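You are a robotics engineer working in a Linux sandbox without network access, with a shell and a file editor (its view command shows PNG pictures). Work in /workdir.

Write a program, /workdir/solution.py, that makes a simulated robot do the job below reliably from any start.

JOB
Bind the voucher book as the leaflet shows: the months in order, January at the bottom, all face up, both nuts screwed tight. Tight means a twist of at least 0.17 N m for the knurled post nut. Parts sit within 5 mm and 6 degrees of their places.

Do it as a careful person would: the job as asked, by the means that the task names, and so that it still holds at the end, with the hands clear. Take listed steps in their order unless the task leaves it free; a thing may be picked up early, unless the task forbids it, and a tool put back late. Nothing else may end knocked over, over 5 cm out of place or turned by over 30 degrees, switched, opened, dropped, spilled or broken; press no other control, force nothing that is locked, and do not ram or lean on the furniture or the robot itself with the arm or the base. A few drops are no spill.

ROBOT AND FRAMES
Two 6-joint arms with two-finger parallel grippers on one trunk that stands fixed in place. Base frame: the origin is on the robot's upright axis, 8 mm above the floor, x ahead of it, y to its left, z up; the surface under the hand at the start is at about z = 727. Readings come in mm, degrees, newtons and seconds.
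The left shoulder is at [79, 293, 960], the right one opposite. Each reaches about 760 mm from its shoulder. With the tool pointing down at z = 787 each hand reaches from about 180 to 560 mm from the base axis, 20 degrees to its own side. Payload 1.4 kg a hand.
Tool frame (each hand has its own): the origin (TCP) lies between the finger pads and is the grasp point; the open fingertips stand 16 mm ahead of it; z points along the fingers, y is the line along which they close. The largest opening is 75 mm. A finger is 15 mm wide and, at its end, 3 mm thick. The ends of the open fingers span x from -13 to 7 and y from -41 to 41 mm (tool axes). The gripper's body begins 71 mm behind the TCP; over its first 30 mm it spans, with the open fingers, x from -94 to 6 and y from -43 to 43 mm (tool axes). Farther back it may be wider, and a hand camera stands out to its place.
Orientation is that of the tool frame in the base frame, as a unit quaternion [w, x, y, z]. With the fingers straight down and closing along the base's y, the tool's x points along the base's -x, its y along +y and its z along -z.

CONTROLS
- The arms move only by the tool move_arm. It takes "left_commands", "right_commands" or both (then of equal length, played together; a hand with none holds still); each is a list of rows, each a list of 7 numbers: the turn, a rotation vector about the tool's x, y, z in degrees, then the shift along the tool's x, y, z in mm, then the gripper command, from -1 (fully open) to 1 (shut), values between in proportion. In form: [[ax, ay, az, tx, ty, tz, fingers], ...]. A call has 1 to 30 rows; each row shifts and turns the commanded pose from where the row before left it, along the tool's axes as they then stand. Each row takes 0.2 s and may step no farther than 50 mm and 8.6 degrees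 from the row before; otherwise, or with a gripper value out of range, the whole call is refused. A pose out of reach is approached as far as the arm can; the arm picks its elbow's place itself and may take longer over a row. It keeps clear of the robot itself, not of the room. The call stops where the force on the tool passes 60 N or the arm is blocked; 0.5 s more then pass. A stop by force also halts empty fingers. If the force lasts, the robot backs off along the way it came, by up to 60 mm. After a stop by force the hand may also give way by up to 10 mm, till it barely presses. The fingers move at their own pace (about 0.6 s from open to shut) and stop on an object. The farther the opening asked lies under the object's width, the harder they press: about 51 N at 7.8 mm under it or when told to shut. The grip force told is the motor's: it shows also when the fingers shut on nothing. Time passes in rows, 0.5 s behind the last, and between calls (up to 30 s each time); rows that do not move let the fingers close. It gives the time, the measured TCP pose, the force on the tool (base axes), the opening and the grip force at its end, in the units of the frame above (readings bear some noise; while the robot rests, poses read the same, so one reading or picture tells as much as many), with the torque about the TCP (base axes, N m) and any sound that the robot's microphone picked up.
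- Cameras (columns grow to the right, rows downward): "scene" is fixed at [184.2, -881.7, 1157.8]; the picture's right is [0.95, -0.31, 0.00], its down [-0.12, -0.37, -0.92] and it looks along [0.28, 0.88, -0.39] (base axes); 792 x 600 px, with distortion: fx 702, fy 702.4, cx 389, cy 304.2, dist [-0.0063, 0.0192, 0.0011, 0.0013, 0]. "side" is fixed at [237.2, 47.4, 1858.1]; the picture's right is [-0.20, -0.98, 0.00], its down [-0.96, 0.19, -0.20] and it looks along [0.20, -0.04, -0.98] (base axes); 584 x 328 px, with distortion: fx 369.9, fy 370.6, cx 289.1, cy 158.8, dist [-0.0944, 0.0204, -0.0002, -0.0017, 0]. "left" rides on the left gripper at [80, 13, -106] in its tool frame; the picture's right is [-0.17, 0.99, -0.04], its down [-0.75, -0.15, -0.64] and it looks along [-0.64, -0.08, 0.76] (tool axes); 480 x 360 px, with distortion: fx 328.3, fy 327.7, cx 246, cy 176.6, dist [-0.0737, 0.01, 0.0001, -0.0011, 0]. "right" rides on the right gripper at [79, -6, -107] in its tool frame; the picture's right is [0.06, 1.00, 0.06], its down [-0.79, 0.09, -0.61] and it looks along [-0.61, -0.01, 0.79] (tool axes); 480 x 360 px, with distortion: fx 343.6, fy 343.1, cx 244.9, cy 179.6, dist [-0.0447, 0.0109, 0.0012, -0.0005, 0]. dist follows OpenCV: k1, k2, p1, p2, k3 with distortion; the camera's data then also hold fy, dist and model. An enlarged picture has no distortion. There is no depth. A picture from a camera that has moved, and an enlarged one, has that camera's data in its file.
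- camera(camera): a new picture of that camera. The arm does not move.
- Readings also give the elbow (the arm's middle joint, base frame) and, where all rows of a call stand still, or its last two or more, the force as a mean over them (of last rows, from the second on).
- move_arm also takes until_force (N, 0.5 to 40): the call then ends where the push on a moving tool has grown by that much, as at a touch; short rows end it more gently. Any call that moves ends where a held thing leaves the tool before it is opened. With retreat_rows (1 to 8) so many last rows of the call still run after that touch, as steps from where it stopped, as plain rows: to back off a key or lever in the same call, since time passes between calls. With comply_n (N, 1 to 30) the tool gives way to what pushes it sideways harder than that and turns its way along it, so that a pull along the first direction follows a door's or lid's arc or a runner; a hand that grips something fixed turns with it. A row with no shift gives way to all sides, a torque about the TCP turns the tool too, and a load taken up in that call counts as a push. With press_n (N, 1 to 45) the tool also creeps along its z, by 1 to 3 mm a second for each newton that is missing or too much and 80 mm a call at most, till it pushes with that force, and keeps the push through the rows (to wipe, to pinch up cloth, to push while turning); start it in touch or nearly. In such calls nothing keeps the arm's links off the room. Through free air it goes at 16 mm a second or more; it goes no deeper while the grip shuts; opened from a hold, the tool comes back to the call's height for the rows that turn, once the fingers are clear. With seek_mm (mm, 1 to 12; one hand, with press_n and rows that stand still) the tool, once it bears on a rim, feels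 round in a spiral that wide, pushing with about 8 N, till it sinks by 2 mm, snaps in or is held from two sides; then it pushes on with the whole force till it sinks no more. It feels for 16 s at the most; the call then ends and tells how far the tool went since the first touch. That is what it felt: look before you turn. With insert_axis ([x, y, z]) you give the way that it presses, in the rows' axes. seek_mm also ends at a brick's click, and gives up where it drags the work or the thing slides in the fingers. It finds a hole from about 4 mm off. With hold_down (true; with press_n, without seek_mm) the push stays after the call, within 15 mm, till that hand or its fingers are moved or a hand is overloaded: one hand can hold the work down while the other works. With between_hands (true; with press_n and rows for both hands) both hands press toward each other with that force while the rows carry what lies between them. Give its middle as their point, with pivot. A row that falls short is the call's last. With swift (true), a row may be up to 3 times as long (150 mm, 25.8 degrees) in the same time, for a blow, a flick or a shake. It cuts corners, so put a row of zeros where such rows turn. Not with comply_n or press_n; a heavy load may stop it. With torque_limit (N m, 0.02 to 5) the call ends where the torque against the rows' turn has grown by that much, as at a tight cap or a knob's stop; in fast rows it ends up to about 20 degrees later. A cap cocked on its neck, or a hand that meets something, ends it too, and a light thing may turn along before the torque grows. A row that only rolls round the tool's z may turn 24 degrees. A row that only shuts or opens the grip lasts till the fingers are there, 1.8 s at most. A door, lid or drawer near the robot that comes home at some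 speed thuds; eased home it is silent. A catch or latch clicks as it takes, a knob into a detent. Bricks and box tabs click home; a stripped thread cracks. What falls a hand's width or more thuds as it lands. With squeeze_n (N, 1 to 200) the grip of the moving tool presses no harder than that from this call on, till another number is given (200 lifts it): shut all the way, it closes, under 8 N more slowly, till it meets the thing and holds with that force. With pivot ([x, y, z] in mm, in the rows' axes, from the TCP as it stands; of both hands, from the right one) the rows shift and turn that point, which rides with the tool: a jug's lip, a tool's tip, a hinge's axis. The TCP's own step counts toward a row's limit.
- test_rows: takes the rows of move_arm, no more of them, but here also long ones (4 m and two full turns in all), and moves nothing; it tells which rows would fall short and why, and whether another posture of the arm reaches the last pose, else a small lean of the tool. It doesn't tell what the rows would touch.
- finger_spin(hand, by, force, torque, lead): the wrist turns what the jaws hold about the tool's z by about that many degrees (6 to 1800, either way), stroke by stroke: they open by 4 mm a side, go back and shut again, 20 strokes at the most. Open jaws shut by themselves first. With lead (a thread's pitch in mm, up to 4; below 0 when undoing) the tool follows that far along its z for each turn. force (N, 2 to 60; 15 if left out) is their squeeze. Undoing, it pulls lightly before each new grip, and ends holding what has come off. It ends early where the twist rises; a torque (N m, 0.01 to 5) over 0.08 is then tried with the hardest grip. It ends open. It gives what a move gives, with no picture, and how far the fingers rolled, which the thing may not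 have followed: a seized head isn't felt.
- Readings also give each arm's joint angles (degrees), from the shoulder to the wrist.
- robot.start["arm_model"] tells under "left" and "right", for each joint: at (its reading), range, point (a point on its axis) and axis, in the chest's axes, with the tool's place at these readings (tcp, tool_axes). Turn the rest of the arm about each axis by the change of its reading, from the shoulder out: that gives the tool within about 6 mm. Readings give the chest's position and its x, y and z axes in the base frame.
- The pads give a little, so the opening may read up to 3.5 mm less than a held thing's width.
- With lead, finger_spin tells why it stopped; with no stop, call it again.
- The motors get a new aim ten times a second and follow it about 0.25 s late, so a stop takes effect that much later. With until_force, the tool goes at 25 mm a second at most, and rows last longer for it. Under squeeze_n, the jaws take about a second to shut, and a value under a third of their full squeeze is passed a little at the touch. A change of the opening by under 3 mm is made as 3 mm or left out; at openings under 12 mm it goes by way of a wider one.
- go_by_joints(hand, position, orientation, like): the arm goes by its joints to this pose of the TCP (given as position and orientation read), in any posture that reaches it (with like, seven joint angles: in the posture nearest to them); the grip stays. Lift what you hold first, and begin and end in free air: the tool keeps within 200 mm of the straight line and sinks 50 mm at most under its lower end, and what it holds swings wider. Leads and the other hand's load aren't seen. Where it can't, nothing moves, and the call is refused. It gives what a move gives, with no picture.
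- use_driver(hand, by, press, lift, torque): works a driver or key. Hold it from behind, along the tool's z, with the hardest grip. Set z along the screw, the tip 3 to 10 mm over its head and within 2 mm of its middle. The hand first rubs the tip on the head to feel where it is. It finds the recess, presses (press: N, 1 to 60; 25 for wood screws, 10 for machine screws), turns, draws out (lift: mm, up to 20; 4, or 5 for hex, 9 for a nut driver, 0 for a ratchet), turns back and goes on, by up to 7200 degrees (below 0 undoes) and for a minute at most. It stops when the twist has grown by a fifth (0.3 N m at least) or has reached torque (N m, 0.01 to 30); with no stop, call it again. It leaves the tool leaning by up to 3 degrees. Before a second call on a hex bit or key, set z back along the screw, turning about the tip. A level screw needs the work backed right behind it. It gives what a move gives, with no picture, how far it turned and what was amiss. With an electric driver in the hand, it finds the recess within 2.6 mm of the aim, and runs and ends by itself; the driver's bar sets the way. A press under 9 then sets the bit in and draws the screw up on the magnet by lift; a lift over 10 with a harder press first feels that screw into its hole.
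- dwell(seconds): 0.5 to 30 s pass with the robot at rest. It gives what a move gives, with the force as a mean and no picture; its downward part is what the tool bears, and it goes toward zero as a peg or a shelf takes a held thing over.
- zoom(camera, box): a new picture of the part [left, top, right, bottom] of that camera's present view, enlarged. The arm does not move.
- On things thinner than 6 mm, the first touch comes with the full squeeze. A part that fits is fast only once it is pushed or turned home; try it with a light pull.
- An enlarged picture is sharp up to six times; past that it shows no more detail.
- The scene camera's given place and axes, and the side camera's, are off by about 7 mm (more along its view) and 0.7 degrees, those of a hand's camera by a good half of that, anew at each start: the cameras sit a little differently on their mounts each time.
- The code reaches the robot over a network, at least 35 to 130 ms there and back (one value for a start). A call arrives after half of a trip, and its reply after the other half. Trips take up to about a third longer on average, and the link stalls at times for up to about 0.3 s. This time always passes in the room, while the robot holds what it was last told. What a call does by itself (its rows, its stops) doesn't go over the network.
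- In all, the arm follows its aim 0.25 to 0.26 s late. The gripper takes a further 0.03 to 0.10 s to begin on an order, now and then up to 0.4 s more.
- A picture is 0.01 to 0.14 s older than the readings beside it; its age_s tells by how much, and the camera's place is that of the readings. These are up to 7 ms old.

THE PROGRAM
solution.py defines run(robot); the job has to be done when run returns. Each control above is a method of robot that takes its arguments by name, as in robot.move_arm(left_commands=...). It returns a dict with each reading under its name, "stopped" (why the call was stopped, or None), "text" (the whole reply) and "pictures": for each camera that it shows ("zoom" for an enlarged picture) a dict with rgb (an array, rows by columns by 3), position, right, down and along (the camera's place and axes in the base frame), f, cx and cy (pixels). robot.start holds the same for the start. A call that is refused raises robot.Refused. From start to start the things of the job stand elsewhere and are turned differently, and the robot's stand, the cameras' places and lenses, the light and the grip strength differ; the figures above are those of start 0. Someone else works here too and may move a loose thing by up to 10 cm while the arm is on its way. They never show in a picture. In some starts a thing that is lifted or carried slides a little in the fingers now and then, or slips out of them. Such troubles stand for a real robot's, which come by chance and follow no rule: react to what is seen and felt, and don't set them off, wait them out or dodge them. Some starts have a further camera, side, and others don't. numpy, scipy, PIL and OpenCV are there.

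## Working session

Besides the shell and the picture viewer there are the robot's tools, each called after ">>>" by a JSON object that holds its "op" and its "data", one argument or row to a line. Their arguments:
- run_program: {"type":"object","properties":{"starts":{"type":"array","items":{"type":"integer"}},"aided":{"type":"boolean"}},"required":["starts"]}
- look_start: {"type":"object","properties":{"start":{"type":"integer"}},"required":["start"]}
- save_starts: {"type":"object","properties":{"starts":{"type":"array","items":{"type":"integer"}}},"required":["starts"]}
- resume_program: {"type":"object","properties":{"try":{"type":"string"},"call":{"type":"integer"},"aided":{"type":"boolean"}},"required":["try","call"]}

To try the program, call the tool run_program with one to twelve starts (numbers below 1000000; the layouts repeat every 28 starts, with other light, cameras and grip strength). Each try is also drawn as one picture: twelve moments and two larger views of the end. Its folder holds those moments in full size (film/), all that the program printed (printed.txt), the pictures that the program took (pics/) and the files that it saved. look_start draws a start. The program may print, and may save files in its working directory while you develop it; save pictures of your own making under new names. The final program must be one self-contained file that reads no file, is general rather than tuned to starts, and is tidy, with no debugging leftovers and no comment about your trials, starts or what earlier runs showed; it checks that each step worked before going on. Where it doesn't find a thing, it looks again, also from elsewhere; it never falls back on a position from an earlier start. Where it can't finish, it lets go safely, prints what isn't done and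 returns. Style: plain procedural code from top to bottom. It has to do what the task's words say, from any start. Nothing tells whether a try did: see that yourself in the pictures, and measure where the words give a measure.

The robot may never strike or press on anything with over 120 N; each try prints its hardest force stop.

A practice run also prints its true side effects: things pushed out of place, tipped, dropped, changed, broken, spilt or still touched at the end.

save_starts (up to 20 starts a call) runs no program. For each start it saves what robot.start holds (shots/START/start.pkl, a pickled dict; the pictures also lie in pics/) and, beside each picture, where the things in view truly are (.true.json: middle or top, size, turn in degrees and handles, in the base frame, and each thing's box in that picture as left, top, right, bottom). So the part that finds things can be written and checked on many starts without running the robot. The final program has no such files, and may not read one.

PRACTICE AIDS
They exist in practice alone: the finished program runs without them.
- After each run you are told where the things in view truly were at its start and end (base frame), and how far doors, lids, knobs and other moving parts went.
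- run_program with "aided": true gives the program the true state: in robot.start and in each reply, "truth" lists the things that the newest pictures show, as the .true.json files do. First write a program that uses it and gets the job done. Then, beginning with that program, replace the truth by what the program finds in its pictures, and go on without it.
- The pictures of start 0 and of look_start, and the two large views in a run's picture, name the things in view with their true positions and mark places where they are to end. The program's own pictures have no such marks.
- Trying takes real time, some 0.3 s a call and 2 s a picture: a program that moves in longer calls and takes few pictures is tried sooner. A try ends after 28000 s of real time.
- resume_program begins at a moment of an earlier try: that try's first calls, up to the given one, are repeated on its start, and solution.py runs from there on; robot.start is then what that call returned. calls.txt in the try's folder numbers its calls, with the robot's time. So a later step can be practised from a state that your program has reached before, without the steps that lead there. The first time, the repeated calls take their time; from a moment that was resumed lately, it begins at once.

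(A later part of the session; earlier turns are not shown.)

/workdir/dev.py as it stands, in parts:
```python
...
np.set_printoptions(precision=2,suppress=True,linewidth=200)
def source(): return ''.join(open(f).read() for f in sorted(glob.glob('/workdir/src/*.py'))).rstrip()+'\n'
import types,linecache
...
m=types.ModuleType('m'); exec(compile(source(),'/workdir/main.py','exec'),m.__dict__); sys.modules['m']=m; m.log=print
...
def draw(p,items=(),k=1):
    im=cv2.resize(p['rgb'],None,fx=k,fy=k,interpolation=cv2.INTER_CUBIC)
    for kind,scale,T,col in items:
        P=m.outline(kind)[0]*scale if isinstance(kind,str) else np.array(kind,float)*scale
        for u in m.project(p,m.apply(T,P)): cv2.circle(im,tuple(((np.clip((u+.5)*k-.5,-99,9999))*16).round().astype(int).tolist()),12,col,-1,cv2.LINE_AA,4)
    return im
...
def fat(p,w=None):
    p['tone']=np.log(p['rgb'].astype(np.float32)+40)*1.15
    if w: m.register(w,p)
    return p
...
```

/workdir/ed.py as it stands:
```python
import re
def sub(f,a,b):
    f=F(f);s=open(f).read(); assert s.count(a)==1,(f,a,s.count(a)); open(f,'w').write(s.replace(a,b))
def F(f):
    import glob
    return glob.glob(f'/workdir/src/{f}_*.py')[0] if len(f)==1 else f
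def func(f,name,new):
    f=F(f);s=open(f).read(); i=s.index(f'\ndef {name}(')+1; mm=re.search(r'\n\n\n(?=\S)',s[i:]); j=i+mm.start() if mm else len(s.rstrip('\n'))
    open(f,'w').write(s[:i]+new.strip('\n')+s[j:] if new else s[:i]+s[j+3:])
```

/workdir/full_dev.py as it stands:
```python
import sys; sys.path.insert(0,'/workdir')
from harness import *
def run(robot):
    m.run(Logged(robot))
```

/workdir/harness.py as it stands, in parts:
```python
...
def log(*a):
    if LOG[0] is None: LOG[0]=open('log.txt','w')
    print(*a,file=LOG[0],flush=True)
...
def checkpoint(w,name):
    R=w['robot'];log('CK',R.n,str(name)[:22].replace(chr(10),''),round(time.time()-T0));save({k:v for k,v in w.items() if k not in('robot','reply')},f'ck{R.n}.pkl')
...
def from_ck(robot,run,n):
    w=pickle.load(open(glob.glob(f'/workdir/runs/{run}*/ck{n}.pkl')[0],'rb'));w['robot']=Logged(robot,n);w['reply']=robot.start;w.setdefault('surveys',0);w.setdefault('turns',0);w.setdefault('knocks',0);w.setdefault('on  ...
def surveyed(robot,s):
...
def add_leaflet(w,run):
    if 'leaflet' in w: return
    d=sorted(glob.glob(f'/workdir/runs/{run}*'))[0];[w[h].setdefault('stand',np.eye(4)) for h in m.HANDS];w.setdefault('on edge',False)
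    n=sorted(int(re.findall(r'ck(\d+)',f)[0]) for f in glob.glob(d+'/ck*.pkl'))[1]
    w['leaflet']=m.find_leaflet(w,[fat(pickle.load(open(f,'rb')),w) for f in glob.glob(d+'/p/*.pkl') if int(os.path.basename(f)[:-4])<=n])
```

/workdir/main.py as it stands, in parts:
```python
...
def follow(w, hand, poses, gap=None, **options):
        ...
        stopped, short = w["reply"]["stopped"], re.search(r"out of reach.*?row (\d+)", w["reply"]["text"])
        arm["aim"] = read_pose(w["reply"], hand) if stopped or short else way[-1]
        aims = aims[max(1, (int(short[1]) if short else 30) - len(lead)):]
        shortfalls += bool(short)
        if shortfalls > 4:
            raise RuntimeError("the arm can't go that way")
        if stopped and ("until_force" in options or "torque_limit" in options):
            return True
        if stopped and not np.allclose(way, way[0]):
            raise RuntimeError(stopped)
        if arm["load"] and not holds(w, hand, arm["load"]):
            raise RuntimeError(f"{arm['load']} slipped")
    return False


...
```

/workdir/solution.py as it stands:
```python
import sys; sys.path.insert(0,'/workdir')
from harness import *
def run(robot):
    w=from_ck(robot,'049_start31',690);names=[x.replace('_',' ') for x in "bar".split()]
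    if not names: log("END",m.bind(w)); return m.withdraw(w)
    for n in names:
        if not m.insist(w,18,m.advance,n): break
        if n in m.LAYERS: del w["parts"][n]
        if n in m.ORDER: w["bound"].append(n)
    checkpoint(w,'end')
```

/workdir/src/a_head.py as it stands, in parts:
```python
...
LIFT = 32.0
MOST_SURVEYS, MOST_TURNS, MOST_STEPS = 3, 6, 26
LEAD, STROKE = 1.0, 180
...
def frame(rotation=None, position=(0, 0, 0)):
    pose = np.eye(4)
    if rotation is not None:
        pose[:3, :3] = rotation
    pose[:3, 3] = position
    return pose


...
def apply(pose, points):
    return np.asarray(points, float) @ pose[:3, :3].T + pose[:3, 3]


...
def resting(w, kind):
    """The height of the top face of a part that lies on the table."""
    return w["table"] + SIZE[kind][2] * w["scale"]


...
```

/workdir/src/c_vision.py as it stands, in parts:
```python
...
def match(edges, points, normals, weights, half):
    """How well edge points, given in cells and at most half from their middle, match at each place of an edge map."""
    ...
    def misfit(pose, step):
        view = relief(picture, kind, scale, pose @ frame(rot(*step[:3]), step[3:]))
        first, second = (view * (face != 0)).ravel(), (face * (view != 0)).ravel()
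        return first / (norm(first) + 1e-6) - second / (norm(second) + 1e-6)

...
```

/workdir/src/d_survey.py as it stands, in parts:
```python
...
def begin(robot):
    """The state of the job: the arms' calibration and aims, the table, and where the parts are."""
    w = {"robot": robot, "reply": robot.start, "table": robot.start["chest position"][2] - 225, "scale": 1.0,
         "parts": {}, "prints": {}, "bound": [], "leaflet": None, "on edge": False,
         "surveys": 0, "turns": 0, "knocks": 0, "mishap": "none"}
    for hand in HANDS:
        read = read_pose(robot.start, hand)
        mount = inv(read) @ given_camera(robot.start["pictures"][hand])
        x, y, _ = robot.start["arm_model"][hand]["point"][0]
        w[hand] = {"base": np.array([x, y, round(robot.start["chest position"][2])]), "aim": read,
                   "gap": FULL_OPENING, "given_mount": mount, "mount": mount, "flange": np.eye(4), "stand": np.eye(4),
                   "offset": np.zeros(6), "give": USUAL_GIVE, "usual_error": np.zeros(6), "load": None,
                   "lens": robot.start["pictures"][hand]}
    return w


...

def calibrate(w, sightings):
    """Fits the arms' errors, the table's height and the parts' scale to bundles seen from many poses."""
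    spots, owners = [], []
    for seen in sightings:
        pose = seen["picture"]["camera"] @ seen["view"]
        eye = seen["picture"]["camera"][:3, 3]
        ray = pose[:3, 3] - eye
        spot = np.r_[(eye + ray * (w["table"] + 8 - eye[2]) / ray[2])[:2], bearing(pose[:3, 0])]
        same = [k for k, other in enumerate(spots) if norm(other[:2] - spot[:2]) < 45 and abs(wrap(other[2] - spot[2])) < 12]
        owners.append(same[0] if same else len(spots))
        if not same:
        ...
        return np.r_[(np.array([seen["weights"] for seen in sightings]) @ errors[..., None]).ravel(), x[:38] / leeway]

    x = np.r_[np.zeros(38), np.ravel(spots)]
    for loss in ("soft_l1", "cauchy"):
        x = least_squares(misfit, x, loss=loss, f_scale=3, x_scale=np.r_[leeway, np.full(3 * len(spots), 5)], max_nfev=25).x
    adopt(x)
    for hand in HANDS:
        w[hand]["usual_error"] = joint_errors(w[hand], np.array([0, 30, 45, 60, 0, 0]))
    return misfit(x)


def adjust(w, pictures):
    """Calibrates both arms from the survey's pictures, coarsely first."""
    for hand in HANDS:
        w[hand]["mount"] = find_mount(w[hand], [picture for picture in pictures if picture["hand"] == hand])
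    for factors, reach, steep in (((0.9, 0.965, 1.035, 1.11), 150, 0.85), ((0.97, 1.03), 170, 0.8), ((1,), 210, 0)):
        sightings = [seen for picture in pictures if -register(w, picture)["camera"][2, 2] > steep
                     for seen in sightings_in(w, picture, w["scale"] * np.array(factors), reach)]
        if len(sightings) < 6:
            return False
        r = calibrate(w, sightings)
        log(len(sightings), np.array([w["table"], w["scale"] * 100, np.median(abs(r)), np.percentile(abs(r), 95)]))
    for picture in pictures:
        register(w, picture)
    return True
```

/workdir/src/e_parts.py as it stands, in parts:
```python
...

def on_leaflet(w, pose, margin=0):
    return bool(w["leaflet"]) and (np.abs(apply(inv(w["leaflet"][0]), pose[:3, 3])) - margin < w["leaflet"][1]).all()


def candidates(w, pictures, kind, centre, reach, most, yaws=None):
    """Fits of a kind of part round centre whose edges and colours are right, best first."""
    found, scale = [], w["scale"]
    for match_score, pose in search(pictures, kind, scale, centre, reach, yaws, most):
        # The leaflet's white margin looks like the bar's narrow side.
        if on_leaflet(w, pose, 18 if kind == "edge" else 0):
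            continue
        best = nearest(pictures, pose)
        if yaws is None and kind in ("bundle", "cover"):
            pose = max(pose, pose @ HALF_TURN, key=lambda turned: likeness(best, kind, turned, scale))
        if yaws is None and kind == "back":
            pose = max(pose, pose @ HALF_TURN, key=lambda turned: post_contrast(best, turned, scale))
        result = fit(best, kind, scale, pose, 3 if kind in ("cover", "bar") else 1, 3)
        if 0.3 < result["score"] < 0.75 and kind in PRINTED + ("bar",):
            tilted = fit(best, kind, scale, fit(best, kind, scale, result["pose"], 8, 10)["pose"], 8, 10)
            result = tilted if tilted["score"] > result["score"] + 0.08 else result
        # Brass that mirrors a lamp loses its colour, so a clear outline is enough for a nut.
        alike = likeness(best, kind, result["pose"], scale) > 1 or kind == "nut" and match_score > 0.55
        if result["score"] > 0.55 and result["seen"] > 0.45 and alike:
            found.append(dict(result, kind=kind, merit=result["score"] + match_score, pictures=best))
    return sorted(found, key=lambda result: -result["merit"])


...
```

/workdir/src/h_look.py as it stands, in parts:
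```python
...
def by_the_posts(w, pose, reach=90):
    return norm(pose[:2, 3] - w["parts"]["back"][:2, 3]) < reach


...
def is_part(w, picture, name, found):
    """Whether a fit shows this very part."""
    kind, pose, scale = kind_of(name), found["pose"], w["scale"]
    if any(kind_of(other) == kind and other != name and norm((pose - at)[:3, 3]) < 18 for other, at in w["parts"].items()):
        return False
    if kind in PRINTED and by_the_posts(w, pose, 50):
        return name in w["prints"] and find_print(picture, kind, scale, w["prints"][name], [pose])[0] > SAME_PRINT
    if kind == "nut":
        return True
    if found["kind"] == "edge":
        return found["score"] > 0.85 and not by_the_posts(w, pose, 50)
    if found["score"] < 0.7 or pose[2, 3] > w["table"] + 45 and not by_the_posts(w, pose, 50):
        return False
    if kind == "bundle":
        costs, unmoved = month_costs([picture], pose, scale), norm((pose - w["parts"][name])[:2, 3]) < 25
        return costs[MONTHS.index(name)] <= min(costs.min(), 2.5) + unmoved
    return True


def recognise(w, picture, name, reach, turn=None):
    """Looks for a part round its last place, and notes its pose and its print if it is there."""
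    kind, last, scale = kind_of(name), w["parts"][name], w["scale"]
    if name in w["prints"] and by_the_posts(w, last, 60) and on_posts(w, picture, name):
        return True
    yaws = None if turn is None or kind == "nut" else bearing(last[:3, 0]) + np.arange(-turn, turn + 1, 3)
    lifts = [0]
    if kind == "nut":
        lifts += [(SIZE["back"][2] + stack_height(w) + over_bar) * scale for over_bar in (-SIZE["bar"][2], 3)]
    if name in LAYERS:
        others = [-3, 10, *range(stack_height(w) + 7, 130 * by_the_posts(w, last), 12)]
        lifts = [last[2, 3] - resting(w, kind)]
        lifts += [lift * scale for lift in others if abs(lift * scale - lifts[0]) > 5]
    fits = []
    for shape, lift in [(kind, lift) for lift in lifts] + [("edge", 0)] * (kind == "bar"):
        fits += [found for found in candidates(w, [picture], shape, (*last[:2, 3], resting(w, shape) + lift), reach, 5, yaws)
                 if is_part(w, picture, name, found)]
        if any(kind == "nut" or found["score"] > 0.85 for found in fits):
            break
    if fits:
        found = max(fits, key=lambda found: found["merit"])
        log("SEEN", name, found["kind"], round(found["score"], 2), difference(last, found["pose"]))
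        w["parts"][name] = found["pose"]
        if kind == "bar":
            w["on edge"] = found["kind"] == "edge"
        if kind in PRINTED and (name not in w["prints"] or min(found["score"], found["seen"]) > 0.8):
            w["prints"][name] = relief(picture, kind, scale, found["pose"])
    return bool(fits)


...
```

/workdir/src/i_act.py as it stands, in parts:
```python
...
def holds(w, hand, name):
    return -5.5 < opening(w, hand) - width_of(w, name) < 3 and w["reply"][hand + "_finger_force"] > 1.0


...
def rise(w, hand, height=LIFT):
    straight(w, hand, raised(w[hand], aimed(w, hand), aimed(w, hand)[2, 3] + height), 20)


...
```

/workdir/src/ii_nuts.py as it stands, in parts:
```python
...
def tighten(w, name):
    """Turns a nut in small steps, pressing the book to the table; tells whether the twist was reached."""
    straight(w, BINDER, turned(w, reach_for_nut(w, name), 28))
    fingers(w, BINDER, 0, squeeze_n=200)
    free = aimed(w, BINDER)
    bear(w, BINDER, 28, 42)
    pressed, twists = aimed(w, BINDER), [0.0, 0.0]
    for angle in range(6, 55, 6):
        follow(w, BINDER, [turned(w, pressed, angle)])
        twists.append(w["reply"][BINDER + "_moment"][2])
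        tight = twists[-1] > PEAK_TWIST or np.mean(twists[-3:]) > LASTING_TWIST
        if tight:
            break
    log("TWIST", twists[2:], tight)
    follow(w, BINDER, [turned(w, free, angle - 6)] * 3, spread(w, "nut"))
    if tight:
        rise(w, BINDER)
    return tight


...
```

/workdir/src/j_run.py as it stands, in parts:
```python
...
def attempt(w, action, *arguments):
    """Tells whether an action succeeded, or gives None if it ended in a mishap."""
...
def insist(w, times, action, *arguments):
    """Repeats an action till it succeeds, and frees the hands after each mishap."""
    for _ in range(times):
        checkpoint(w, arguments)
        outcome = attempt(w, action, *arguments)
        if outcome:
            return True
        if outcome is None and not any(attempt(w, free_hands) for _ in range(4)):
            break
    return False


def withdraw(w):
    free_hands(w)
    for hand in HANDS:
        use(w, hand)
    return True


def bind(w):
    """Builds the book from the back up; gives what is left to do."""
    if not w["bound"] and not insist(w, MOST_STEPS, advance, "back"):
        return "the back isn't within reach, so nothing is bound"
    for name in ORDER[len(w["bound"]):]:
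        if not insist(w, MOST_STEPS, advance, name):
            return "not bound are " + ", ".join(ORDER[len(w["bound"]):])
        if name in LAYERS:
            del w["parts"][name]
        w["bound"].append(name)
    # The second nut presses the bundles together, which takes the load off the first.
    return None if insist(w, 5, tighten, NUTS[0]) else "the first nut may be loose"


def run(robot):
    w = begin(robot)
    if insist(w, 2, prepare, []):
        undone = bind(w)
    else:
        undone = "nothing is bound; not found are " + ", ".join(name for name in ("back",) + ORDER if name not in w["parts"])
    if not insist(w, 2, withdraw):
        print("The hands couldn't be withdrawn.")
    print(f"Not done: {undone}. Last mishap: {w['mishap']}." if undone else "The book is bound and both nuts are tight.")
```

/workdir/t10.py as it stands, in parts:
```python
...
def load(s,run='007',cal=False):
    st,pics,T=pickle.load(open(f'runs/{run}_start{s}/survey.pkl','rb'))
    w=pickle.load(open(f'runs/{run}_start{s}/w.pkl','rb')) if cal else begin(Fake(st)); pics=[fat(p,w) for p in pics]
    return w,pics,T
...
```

```bash
cd /workdir && cat > t87.py <<'E'
from harness import *
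ims=[]
for r,cam in (('043_start2',625),('043_start4',739),('045_start12',784),('049_start46',758),('043_start6',851),('049_start31',692),('049_start31',694),('049_start31',696),('049_start31',698),('049_start31',702)):
    d='runs/'+r
    ck=max(n for n in (int(re.findall(r'ck(\d+)',f)[0]) for f in glob.glob(d+'/ck*.pkl')) if n<=cam)
    w=pickle.load(open(f'{d}/ck{ck}.pkl','rb'));[w[h].setdefault('stand',np.eye(4)) for h in m.HANDS];w.setdefault('prints',{});add_leaflet(w,r)
    p=fat(pickle.load(open(f'{d}/p/{cam}.pkl','rb')),w);last=w['parts']['bar']
    ed=m.candidates(w,[p],'edge',(*last[:2,3],m.resting(w,'edge')),190,5)
    fl=[f for l in (0,12) for f in m.candidates(w,[p],'bar',(*last[:2,3],m.resting(w,'bar')+l),190,5)]
    print(r,cam,[(round(e['score'],2),round(e['merit'],2)) for e in ed],[(round(e['score'],2),round(e['merit'],2),e['groups']) for e in fl])
    ims.append(draw(p,[('edge',w['scale'],e['pose'],(255,0,0)) for e in ed[:1]]))
cv2.imwrite('v/a.jpg',np.vstack([np.hstack(ims[i:i+3]) for i in (0,3,6)])[...,::-1])
E
python t87.py
```

```text
043_start2 625 [(np.float64(0.91), np.float64(1.56))] [(np.float64(0.91), np.float64(1.48), array([0.79, 0.82, 0.9 , 0.99, 0.94, 0.94])), (np.float64(0.61), np.float64(0.99), array([0.52, 0.  , 0.82, 0.98, 0.35, 0.09])), (np.float64(0.92), np.float64(1.52), array([0.95, 0.82, 0.88, 0.99, 0.87, 1.  ])), (np.float64(0.61), np.float64(0.99), array([0.5 , 0.  , 0.84, 0.98, 0.35, 0.08])), (np.float64(0.57), np.float64(0.94), array([0.18, 0.58, 0.83, 0.9 , 0.13, 0.34]))]
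043_start4 739 [(np.float64(0.93), np.float64(1.52)), (np.float64(0.74), np.float64(1.33))] [(np.float64(0.83), np.float64(1.51), array([0.99, 0.99, 0.93, 0.74, 0.62, 0.81])), (np.float64(0.7), np.float64(1.23), array([0.99, 0.7 , 0.88, 0.54, 0.27, 0.87]))]
045_start12 784 [(np.float64(0.93), np.float64(1.57))] [(np.float64(0.97), np.float64(1.54), array([0.99, 0.99, 1.  , 0.97, 1.  , 0.87])), (np.float64(0.61), np.float64(1.04), array([0.  , 0.47, 1.  , 0.94, 0.11, 0.05])), (np.float64(0.63), np.float64(1.0), array([0.  , 0.1 , 1.  , 0.97, 0.11, 0.49])), (np.float64(0.98), np.float64(1.69), array([0.99, 0.99, 1.  , 0.94, 1.  , 1.  ])), (np.float64(0.63), np.float64(1.04), array([0.  , 0.6 , 1.  , 0.91, 0.13, 0.2 ])), (np.float64(0.64), np.float64(1.0), array([0.  , 0.42, 1.  , 0.87, 0.07, 0.49])), (np.float64(0.58), np.float64(1.0), array([0.42, 0.4 , 0.9 , 0.9 , 0.3 , 0.07]))]
049_start46 758 [(np.float64(0.92), np.float64(1.5)), (np.float64(0.71), np.float64(1.32)), (np.float64(0.67), np.float64(1.25))] [(np.float64(0.94), np.float64(1.58), array([0.98, 0.98, 1.  , 0.99, 1.  , 0.62])), (np.float64(0.57), np.float64(0.97), array([0.  , 0.24, 0.89, 0.81, 0.25, 0.23])), (np.float64(0.92), np.float64(1.68), array([0.98, 0.98, 1.  , 0.99, 0.69, 0.81])), (np.float64(0.62), np.float64(1.0), array([0.  , 0.41, 0.89, 0.92, 0.18, 0.33])), (np.float64(0.58), np.float64(1.0), array([0.  , 0.26, 0.87, 0.91, 0.09, 0.28])), (np.float64(0.56), np.float64(0.97), array([0.48, 0.13, 0.9 , 0.88, 0.23, 0.15]))]
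043_start6 851 [(np.float64(0.91), np.float64(1.53)), (np.float64(0.84), np.float64(1.44)), (np.float64(0.8), np.float64(1.37)), (np.float64(0.69), np.float64(1.28))] [(np.float64(0.97), np.float64(1.56), array([1.  , 0.99, 0.97, 0.91, 1.  , 1.  ])), (np.float64(0.56), np.float64(0.98), array([0.28, 0.57, 0.96, 0.67, 0.36, 0.12])), (np.float64(0.55), np.float64(0.95), array([0.04, 0.6 , 0.9 , 0.78, 0.21, 0.29])), (np.float64(0.98), np.float64(1.7), array([1.  , 0.99, 0.97, 0.96, 1.  , 1.  ])), (np.float64(0.59), np.float64(0.94), array([0.06, 0.6 , 0.91, 0.86, 0.22, 0.33])), (np.float64(0.56), np.float64(0.93), array([0.28, 0.31, 0.85, 0.84, 0.25, 0.27]))]
049_start31 692 [(np.float64(0.99), np.float64(1.72)), (np.float64(0.95), np.float64(1.55)), (np.float64(0.84), np.float64(1.44)), (np.float64(0.72), np.float64(1.23))] []
049_start31 694 [(np.float64(0.89), np.float64(1.64)), (np.float64(0.83), np.float64(1.47)), (np.float64(0.79), np.float64(1.43)), (np.float64(0.58), np.float64(1.15)), (np.float64(0.57), np.float64(1.13))] []
049_start31 696 [(np.float64(0.82), np.float64(1.43)), (np.float64(0.63), np.float64(1.32)), (np.float64(0.63), np.float64(1.26)), (np.float64(0.58), np.float64(1.15))] []
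049_start31 698 [(np.float64(0.7), np.float64(1.19)), (np.float64(0.65), np.float64(1.15))] []
049_start31 702 [(np.float64(0.98), np.float64(1.63)), (np.float64(0.97), np.float64(1.56)), (np.float64(0.94), np.float64(1.51))] [(np.float64(0.64), np.float64(0.99), array([0.  , 0.88, 0.85, 0.62, 0.23, 0.  ])), (np.float64(0.66), np.float64(0.99), array([0.  , 0.88, 0.92, 0.59, 0.23, 0.  ]))]
```

View /workdir/v/a.jpg

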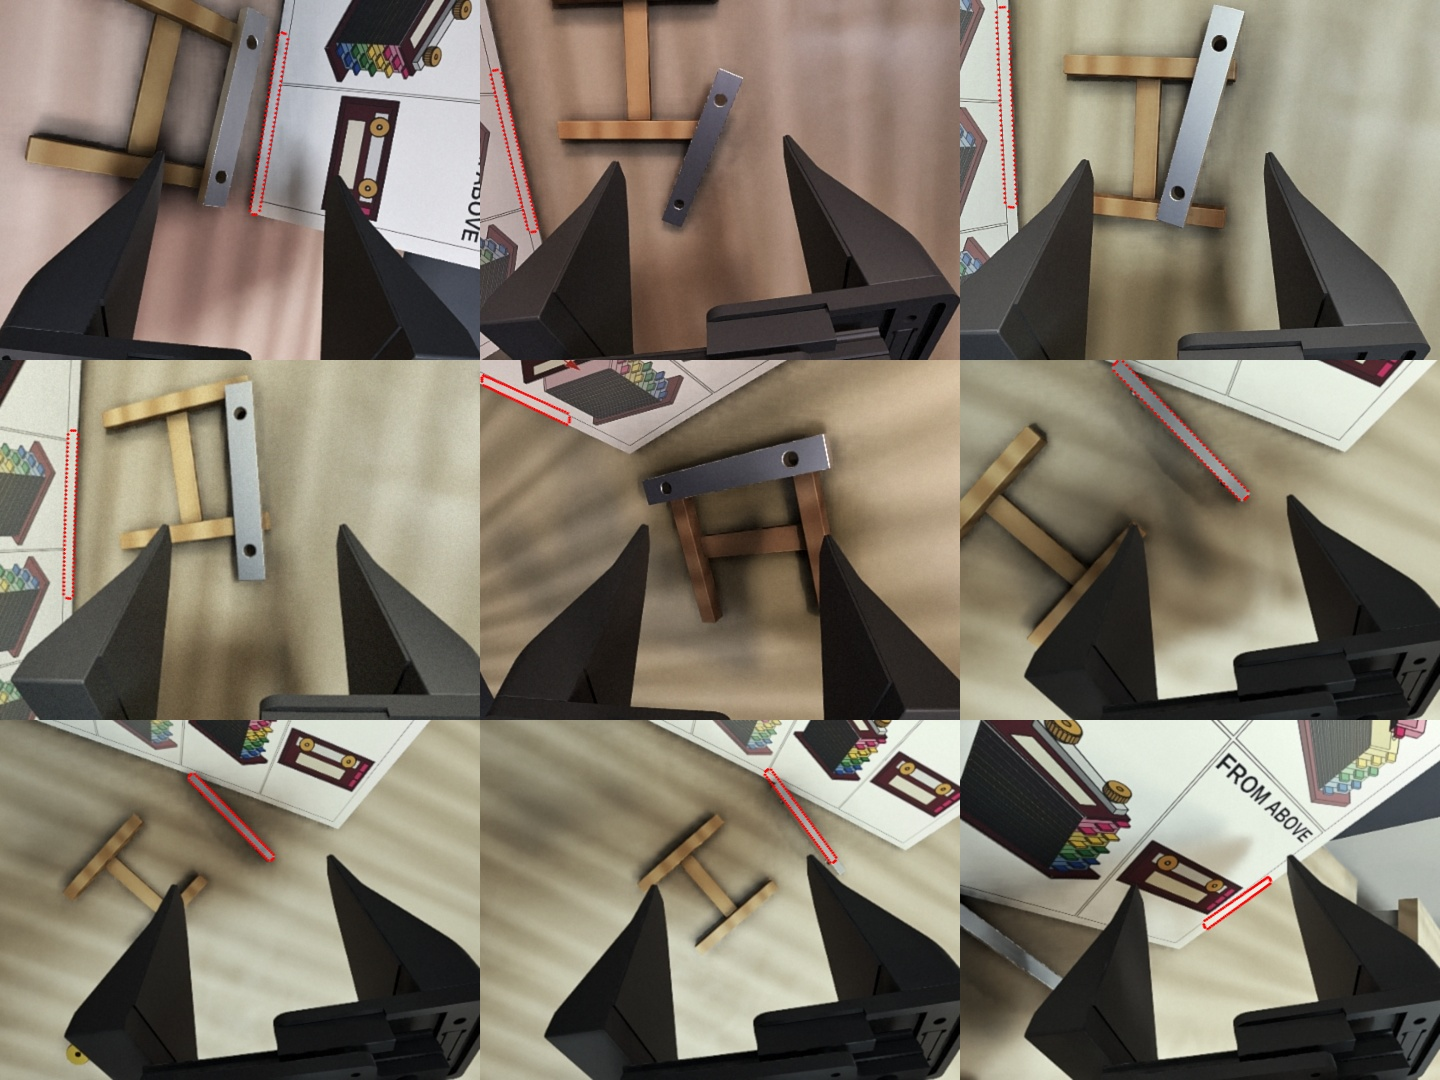

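```bash
cd /workdir && cat > e1.py <<'E'
from ed import *
func('e','on_leaflet','''
def on_leaflet(w, point):
    return bool(w["leaflet"]) and (np.abs(apply(inv(w["leaflet"][0]), point)) < w["leaflet"][1]).all()
''')
sub('e','''        # The leaflet's white margin looks like the bar's narrow side.
        if on_leaflet(w, pose, 18 if kind == "edge" else 0):
''','''        if on_leaflet(w, pose[:3, 3]):
''')
sub('h','''        return found["score"] > 0.85 and not by_the_posts(w, pose, 50)
''','''        # The leaflet's white margin looks like the bar's narrow side.
        sight = (pose - picture["camera"])[:3, 3]
        behind = pose[:3, 3] - 30 * sight / sight[2]
        return found["score"] > 0.85 and not by_the_posts(w, pose, 50) and not on_leaflet(w, behind)
''')
sub('h','''        found = max(fits, key=lambda found: found["merit"])''','''        found = max(fits, key=lambda found: (found["kind"] == kind, found["merit"]))''')
E
python e1.py && sed -i "s/^    fl=.*/    fl=[];ed=[e for e in ed if m.is_part(w,p,'bar',e)]/" t87.py && python t87.py; grep -n "STEP\|SEEN bar\|MISHAP" runs/050*/log.txt | head -60; diff bak/src_049/g_plan.py src/g_plan.py
```

```text
043_start2 625 [] []
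043_start4 739 [] []
045_start12 784 [] []
049_start46 758 [] []
043_start6 851 [(np.float64(0.91), np.float64(1.53))] []
049_start31 692 [(np.float64(0.99), np.float64(1.72)), (np.float64(0.95), np.float64(1.55))] []
049_start31 694 [(np.float64(0.89), np.float64(1.64))] []
049_start31 696 [] []
049_start31 698 [] []
049_start31 702 [(np.float64(0.98), np.float64(1.63)), (np.float64(0.97), np.float64(1.56)), (np.float64(0.94), np.float64(1.51))] []
4:SEEN bar edge 0.98 [  0.    -0.    64.16 -32.44 -19.81   7.46]
7:SEEN bar edge 1.0 [ 0.    0.    0.07 -0.34 -0.68  1.29]
8:STEP bar push left
27:SEEN bar edge 0.99 [-0.   -0.   -2.55  2.28 -0.8   7.94]
30:SEEN bar edge 0.98 [-0.    0.    0.19 -0.79 -1.3  -1.96]
31:STEP bar push left
46:SEEN bar edge 0.97 [-0.    0.    0.06  0.35 -0.62  6.77]
47:STEP bar push left
61:SEEN bar edge 0.88 [ 0.    0.   28.91 -3.37 32.27 10.34]
62:STEP bar look left
63:MISHAP there is no way to get at bar
70:SEEN bar edge 0.97 [ -0.    -0.   -28.75 -14.   -30.11  -3.22]
71:STEP bar push left
85:SEEN bar edge 0.97 [ 0.   -0.   -2.59 -1.77  1.37  7.13]
86:STEP bar push left
101:SEEN bar edge 0.99 [-0.    0.    2.85 -0.   -0.73  7.61]
102:STEP bar push left
115:SEEN bar edge 0.97 [ 0.   -0.   -0.73 -3.19  0.62  7.26]
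116:STEP bar push left
131:SEEN bar edge 0.98 [-0.    0.    0.77  1.17 -0.11  6.73]
132:STEP bar push left
145:SEEN bar edge 0.98 [ 0.   -0.    0.38 -3.06  0.36  7.14]
146:STEP bar push left
161:SEEN bar edge 0.95 [-0.    0.    0.14  0.87  2.61  7.06]
162:STEP bar push left
176:SEEN bar edge 0.98 [ 0.    0.    1.29 -1.86  1.2   7.63]
177:STEP bar push left
190:SEEN bar bar 0.98 [-0.   -0.23 -1.05  1.19 -1.99 -0.48]
191:STEP bar push left
208:SEEN bar bar 0.98 [  0.09   0.35 -31.47 -16.32  -9.29  -0.62]
209:STEP bar push left
228:SEEN bar bar 0.99 [ -0.04  -0.5  -10.24  -1.09   8.22  -1.82]
229:STEP bar carry left
246:SEEN bar bar 0.96 [ 0.    0.31  0.06 -4.14  1.45  0.18]
247:STEP bar bind left
280:SEEN bar bar 0.93 [ 0.   -0.29 -0.15 -0.05  1.51 -1.02]
155c155
<     return (rack is not None and name in ("cover", "bar") and pose[2, 3] > resting(w, name) + 4 - tilt(pose)
---
>     return (rack is not None and shape_of(w, name) in ("cover", "bar") and pose[2, 3] > resting(w, name) + 4 - tilt(pose)
161c161
<     kind, scale = kind_of(name), w["scale"]
---
>     kind, scale = shape_of(w, name), w["scale"]
163a164,169
>     if kind == "edge":
>         # A rising push tips the bar over, where a level one would slide it.
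>         for side, x in itertools.product((-1, 1), (0, -0.3 * a, 0.3 * a)):
>             yield (np.array([x, side * b, 6 - height]), np.array([0, side, 0]), 0,
>                    [pose @ frame(None, (0, -side * step, 0.6 * step)) for step in (0, 11, 22)])
>         return
241c247
<     return best[1:] if best and best[0] < now - 4 else None
---
>     return best[1:] if best and (best[0] < now - 4 or shape_of(w, name) == "edge") else None
249c255
<     else:
---
>     elif shape_of(w, name) != "edge":
255a262
>     if name != "back":
```

```bash
cd /workdir && cat > e1.py <<'E'
from ed import *
sub('g','''        # A rising push tips the bar over, where a level one would slide it.
        for side, x in itertools.product((-1, 1), (0, -0.3 * a, 0.3 * a)):
            yield (np.array([x, side * b, 6 - height]), np.array([0, side, 0]), 0,
                   [pose @ frame(None, (0, -side * step, 0.6 * step)) for step in (0, 11, 22)])
''','''        # Drawing its top along tips the bar over, where a push on its side would slide it.
        for side, x in itertools.product((-1, 1), (0, -0.3 * a, 0.3 * a, -0.7 * a, 0.7 * a)):
            yield (np.array([x, -0.3 * side * b, 0]), np.array([0, side, 0]), 33,
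                   [pose @ frame(None, (0, -side * step, 0)) for step in (0, 10, 20)])
''')
E
python e1.py && ./R 049_start31 690 bar && sed -i 's/insist(w,18/insist(w,9/' solution.py
```

```text
(no output)
```

>>> {"op": "resume_program", "data": {
  "try": "049_start31",
  "call": 690
}}

```text
start 31: the program ran to its end; ended at 1222 s after 76 calls; force stops 0; side effects: none; picture: runs/052_start31/film.png
truly, at the start (base frame, mm): voucher book back middle [466.0, 157.0, 789.0], turned -87.0 degrees; january receipt bundle middle [553.0, -8.0, 732.0], turned -65.0 degrees; february receipt bundle middle [525.0, 536.0, 732.0], turned -76.0 degrees; march receipt bundle middle [427.0, -203.0, 732.0], turned -92.0 degrees; april receipt bundle middle [395.0, 336.0, 732.0], turned -78.0 degrees; may receipt bundle middle [739.0, -163.0, 732.0], turned -62.0 degrees; june receipt bundle middle [289.0, 509.0, 732.0], turned -62.0 degrees; july receipt bundle middle [406.0, 1.0, 732.0], turned -75.0 degrees; august receipt bundle middle [534.0, 357.0, 732.0], turned -90.0 degrees; september receipt bundle middle [259.0, 232.0, 732.0], turned -63.0 degrees; october receipt bundle middle [573.0, -225.0, 732.0], turned -109.0 degrees; november receipt bundle middle [386.0, 540.0, 732.0], turned -82.0 degrees; december receipt bundle middle [655.0, 20.0, 732.0], turned -88.0 degrees; voucher book cover middle [564.0, 187.0, 742.0], turned 78.0 degrees; clamp bar middle [624.0, 171.0, 744.0], turned -102.0 degrees; knurled post nut middle [399.0, 148.0, 735.0], turned -66.0 degrees
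truly, at the end (base frame, mm): voucher book back middle [288.0, 18.0, 789.0], turned -125.0 degrees; january receipt bundle middle [287.0, 20.0, 739.0], turned -125.0 degrees; february receipt bundle middle [289.0, 22.0, 747.0], turned -125.0 degrees; march receipt bundle middle [290.0, 19.0, 755.0], turned -125.0 degrees; april receipt bundle middle [286.0, 21.0, 763.0], turned -125.0 degrees; may receipt bundle middle [290.0, 21.0, 770.0], turned -125.0 degrees; june receipt bundle middle [290.0, 20.0, 778.0], turned -125.0 degrees; july receipt bundle middle [287.0, 21.0, 786.0], turned -125.0 degrees; august receipt bundle middle [291.0, 21.0, 794.0], turned -125.0 degrees; september receipt bundle middle [289.0, 19.0, 801.0], turned -125.0 degrees; october receipt bundle middle [288.0, 21.0, 809.0], turned -125.0 degrees; november receipt bundle middle [290.0, 20.0, 817.0], turned -125.0 degrees; december receipt bundle middle [289.0, 18.0, 825.0], turned -125.0 degrees; voucher book cover middle [290.0, 20.0, 831.0], turned -125.0 degrees; clamp bar middle [304.0, 10.0, 836.0], turned -125.0 degrees; knurled post nut middle [399.0, 148.0, 735.0], turned -66.0 degrees
```

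```bash
cd /workdir; grep -n "STEP\|SEEN bar\|MISHAP" runs/052*/log.txt | head -60; sed -n 8,28p runs/052*/log.txt | cut -c1-170
```

```text
4:SEEN bar edge 0.98 [  0.     0.    64.07 -32.21 -19.61   9.18]
7:SEEN bar edge 1.0 [ 0.    0.    0.2  -0.95 -0.46 -0.88]
8:STEP bar push left
22:SEEN bar edge 0.99 [-0.    0.    2.35  2.61 -4.2   6.06]
23:STEP bar push left
36:SEEN bar bar 1.0 [ -0.    -0.56   1.05   0.91 -28.56  -0.62]
37:STEP bar push left
54:SEEN bar bar 0.96 [-0.07 -1.44 -7.61  2.65  5.2  -0.48]
55:STEP bar carry left
71:SEEN bar bar 0.92 [ 0.    1.59 -0.04 -0.65  0.94  0.3 ]
72:STEP bar bind left
105:SEEN bar bar 0.91 [ 0.   -0.63  0.02  0.38  0.42 -2.46]
STEP bar push left
  #695 t=1116.1 move_arm l n=3 {'squeeze_n': 200} p=[662.1, 131.5, 810.4] F=[1.87, -0.87, -0.64] M=[0.04, -0.02, -0.01] gap=0.0 grip=39.3  
  #696 t=1121.8 move_arm l n=26  p=[682.6, 141.4, 799.6] F=[7.2, -1.4, -1.2] M=[0.03, 0.01, -0.03] gap=0.0 grip=39.7  
  #697 t=1122.6 move_arm l n=1  p=[684.9, 139.5, 787.5] F=[-0.9, 0.4, 2.4] M=[0.05, 0.05, -0.06] gap=0.0 grip=39.6  
  #698 t=1124.3 move_arm l n=6  p=[693.0, 139.6, 764.5] F=[-5.0, 1.7, 3.8] M=[0.04, 0.03, -0.01] gap=0.0 grip=39.3  
  #699 t=1125.1 move_arm l n=1  p=[693.0, 139.6, 764.6] F=[-4.08, 0.36, 3.62] M=[0.07, 0.01, 0.02] gap=0.0 grip=39.3  
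  #700 t=1126.3 move_arm l n=3  p=[685.0, 140.8, 765.3] F=[6.0, -1.0, 2.3] M=[0.02, 0.0, -0.03] gap=0.0 grip=40.0  
  #701 t=1127.4 move_arm l n=3  p=[674.5, 143.9, 764.9] F=[5.6, -0.5, 3.6] M=[0.03, 0.03, 0.02] gap=0.0 grip=40.2  
  #702 t=1128.2 move_arm l n=1  p=[664.8, 146.2, 772.6] F=[-0.5, -0.7, -1.6] M=[-0.03, -0.04, -0.03] gap=0.0 grip=39.1  
  #703 t=1129.1 move_arm l n=2  p=[664.5, 146.1, 805.4] F=[4.1, -0.7, -0.9] M=[-0.03, 0.01, -0.04] gap=0.0 grip=39.1  
CK 703 ('bar',) 25
  #704 t=1136.0 move_arm l n=30  p=[642.6, 152.1, 842.9] F=[3.9, -2.7, 0.2] M=[-0.03, 0.06, -0.03] gap=75.1 grip=0.0  
  #705 t=1137.9 move_arm l n=7  p=[647.7, 133.0, 801.8] F=[1.3, -1.0, 1.1] M=[-0.01, 0.05, -0.03] gap=75.1 grip=0.1  
  #706 camera {'camera': 'left'}
SEEN bar edge 0.99 [-0.    0.    2.35  2.61 -4.2   6.06]
STEP bar push left
  #707 t=1140.4 move_arm l n=3 {'squeeze_n': 200} p=[647.3, 134.4, 798.3] F=[-0.08, -0.03, -0.06] M=[-0.03, 0.0, 0.04] gap=0.0 grip=38.2  
  #708 t=1143.4 move_arm l n=12  p=[657.3, 138.3, 790.8] F=[6.2, -1.7, -1.4] M=[0.05, 0.03, -0.01] gap=0.0 grip=36.9  
  #709 t=1144.1 move_arm l n=1  p=[659.8, 136.9, 779.4] F=[-0.4, 0.6, 1.1] M=[0.08, 0.08, -0.01] gap=0.0 grip=37.3  
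  #710 t=1145.7 move_arm l n=5  p=[662.6, 134.5, 750.1] F=[-4.8, 2.3, 1.7] M=[0.0, -0.01, -0.01] gap=0.0 grip=37.6  
  #711 t=1146.4 move_arm l n=1  p=[662.6, 134.5, 750.2] F=[-4.23, 1.59, 0.74] M=[-0.01, -0.07, -0.01] gap=0.0 grip=37.4  
```

```bash
cd /workdir && for d in runs/04[359]_start*; do echo $d $(grep MISHAP $d/log.txt | cut -c8-40 | sort | uniq -c | tr -s ' ' | tr '\n' ';'); done; cat > e1.py <<'E'
from ed import *
sub('a','MOST_SURVEYS, MOST_TURNS, MOST_STEPS = 3, 6, 26','MOST_SURVEYS, MOST_TURNS, MOST_KNOCKS, MOST_STEPS = 3, 6, 6, 26')
sub('b','''        if stopped and not np.allclose(way, way[0]):
''','''        if stopped and not np.allclose(way, way[0]):
            w["knocks"] += not arm["load"] or holds(w, hand, arm["load"])
''')
sub('j','''        if outcome is None and not any(attempt(w, free_hands) for _ in range(4)):
''','''        stuck = outcome is None and not any(attempt(w, free_hands) for _ in range(4))
        if stuck or w["knocks"] > MOST_KNOCKS:
''')
sub('d','''    return misfit(x)


def adjust''','''

def adjust''')
sub('d','''        r = calibrate(w, sightings)
        log(len(sightings), np.array([w["table"], w["scale"] * 100, np.median(abs(r)), np.percentile(abs(r), 95)]))
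''','''        calibrate(w, sightings)
        log(len(sightings), np.array([w["table"], w["scale"] * 100]))
''')
sub('d','''"parts": {}, "prints": {}, "bound": []''','''"parts": {}, "prints": {}, "twists": {}, "bound": []''')
sub('src/ii_nuts.py','''    if tight:
        rise(w, BINDER)
''','''    if tight:
        w["twists"][name] = max(twists)
        rise(w, BINDER)
''')
func('j','bind','''
def bind(w):
    """Builds the book from the back up; gives what is left to do."""
    if not insist(w, MOST_STEPS, advance, "back"):
        return "the back isn't within reach, so nothing is bound"
    for count, name in enumerate(ORDER):
        if not insist(w, MOST_STEPS, advance, name):
            return "not bound are " + ", ".join(ORDER[count:])
        if name in LAYERS:
            del w["parts"][name]
        w["bound"].append(name)
    # The second nut presses the bundles together, which takes the load off the first.
    return None if insist(w, 5, tighten, NUTS[0]) else "the first nut may be loose"
''')
sub('j','''    print(f"Not done: {undone}. Last mishap: {w['mishap']}." if undone else "The book is bound and both nuts are tight.")''','''    if undone:
        print(f"Not done: {undone}. Last mishap: {w['mishap']}.")
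    else:
        print("The book is bound;", " and ".join(f"the {name} took {w['twists'][name]:.2f} N m" for name in NUTS))''')
sub('harness.py',"w.setdefault('knocks',0);","w.setdefault('knocks',0);w.setdefault('twists',{});")
sub('./R','''    if not names: log("END",m.bind(w)); return m.withdraw(w)
''','''    whole=not names
    if whole: names=m.ORDER[len(w["bound"]):]
''')
sub('./R','''    checkpoint(w,'end')''','''    if whole: log("END",len(w["bound"]),m.insist(w,5,m.tighten,m.NUTS[0]));m.withdraw(w)
    checkpoint(w,'end')''')
E
python e1.py && cat > final.py <<'E'
import glob,re
s=''.join(open(f).read().strip('\n')+'\n\n\n' for f in sorted(glob.glob('/workdir/src/*.py'))).rstrip()+'\n'
s=''.join(l for l in s.splitlines(True) if not re.match(r'\s*(log|checkpoint)\(',l))
s=re.sub(r'\n{4,}','\n\n\n',s)
compile(s,'final','exec')
open('/workdir/final_solution.py','w').write(s)
for n in set(re.findall(r'^def (\w+)',s,re.M))|set(re.findall(r'\b[A-Z][A-Z_]{2,}\b',s)):
    if len(re.findall(r'\b'+n+r'\b',s))<2 and 'cv2.'+n not in s: print('unused',n)
print(len(s.splitlines()),'lines; longest',max(map(len,s.splitlines())),sum(len(l)>120 for l in s.splitlines()))
E
python final.py; cp full_dev.py solution.py; cp -r src bak/src_053
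```

```text
runs/043_start1
runs/043_start10
runs/043_start2 18 the nut isn't between the fingers;
runs/043_start4 1 stopped in row 3 (left hand): the; 1 stopped in row 5 (left hand): the; 1 stopped in row 8 (left hand): the; 1 the fingers missed bar;
runs/043_start5 1 stopped in row 3 (left hand): the; 2 the fingers missed back;
runs/043_start6 1 stopped in row 3 (right hand): th; 1 stopped in row 8 (left hand): the; 18 the nut isn't between the fingers;
runs/043_start8 1 January slipped; 1 stopped in row 3 (right hand): th; 1 stopped in row 8 (left hand): the; 1 the fingers missed August; 5 the nut isn't between the fingers;
runs/043_start9
runs/045_start10
runs/045_start11 1 stopped in row 6 (right hand): th;
runs/045_start12 1 February slipped; 1 November sits badly in the finger;
runs/045_start13 2 stopped in row 2 (right hand): th;
runs/045_start14 1 November slipped; 1 stopped in row 8 (left hand): the; 7 the fingers missed February;
runs/045_start15 1 stopped in row 2 (left hand): the; 2 stopped in row 3 (left hand): the;
runs/045_start16 1 cover sits badly in the fingers; 1 stopped in row 1 (left hand): the; 1 stopped in row 2 (right hand): th; 1 stopped in row 3 (left hand): the;
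runs/045_start17 1 July slipped; 1 stopped in row 3 (right hand): th;
runs/045_start19 1 stopped in row 2 (left hand): the;
runs/045_start9 15 stopped in row 2 (left hand): the; 9 the fingers missed January;
runs/049_start16 1 August wasn't where it had been; 1 cover sits badly in the fingers; 1 stopped in row 7 (right hand): th; 1 the fingers missed cover; 1 the fingers missed first nut;
runs/049_start28 1 July slipped; 1 back slipped; 1 stopped in row 3 (left hand): the;
runs/049_start29 1 stopped in row 2 (right hand): th; 2 stopped in row 3 (right hand): th; 25 the arm can't go that way; 1 the book isn't to be seen; 1 the nut isn't between the fingers;
runs/049_start31 1 bar wasn't where it had been; 1 stopped in row 24 (left hand): th; 6 stopped in row 3 (left hand): the; 8 stopped in row 4 (left hand): the; 3 stopped in row 5 (left hand): the; 3 stopped in row 6 (left hand): the; 2 stopped in row 7 (left hand): the; 2 stopped in row 8 (left hand): the;
runs/049_start33
runs/049_start35 1 stopped in row 2 (left hand): the; 1 the nut isn't between the fingers;
runs/049_start36
runs/049_start42 1 the fingers missed second nut;
runs/049_start46 1 stopped in row 3 (left hand): the; 1 stopped in row 3 (right hand): th; 2 the fingers missed September;
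runs/049_start9
unused run
1957 lines; longest 144 34
```

```bash
cd /workdir && cat runs/04[59]_start*/log.txt | grep "MISHAP stopped" | sed 's/.*hand): //' | sed 's/[0-9]\+/N/g' | cut -c1-120 | sort | uniq -c
```

```text
      8 the arm was blocked (hand on something outside); the commanded pose is now the measured one
     15 the force on the tool passed its limit at N N (the readings are from after the stop) (hand on the robot's body); the com
     17 the force on the tool passed its limit at N N (the readings are from after the stop); the commanded pose is now the meas
     20 the held thing left the tool; the commanded pose is now the measured one
```

```bash
cd /workdir && python - <<'E'
from ed import *
sub('b','''w["knocks"] += not arm["load"] or holds(w, hand, arm["load"])''','''w["knocks"] += "left the tool" not in stopped''')
E
python final.py; cat solution.py
```

```text
unused run
1957 lines; longest 144 34
import sys; sys.path.insert(0,'/workdir')
from harness import *
def run(robot):
    m.run(Logged(robot))
```

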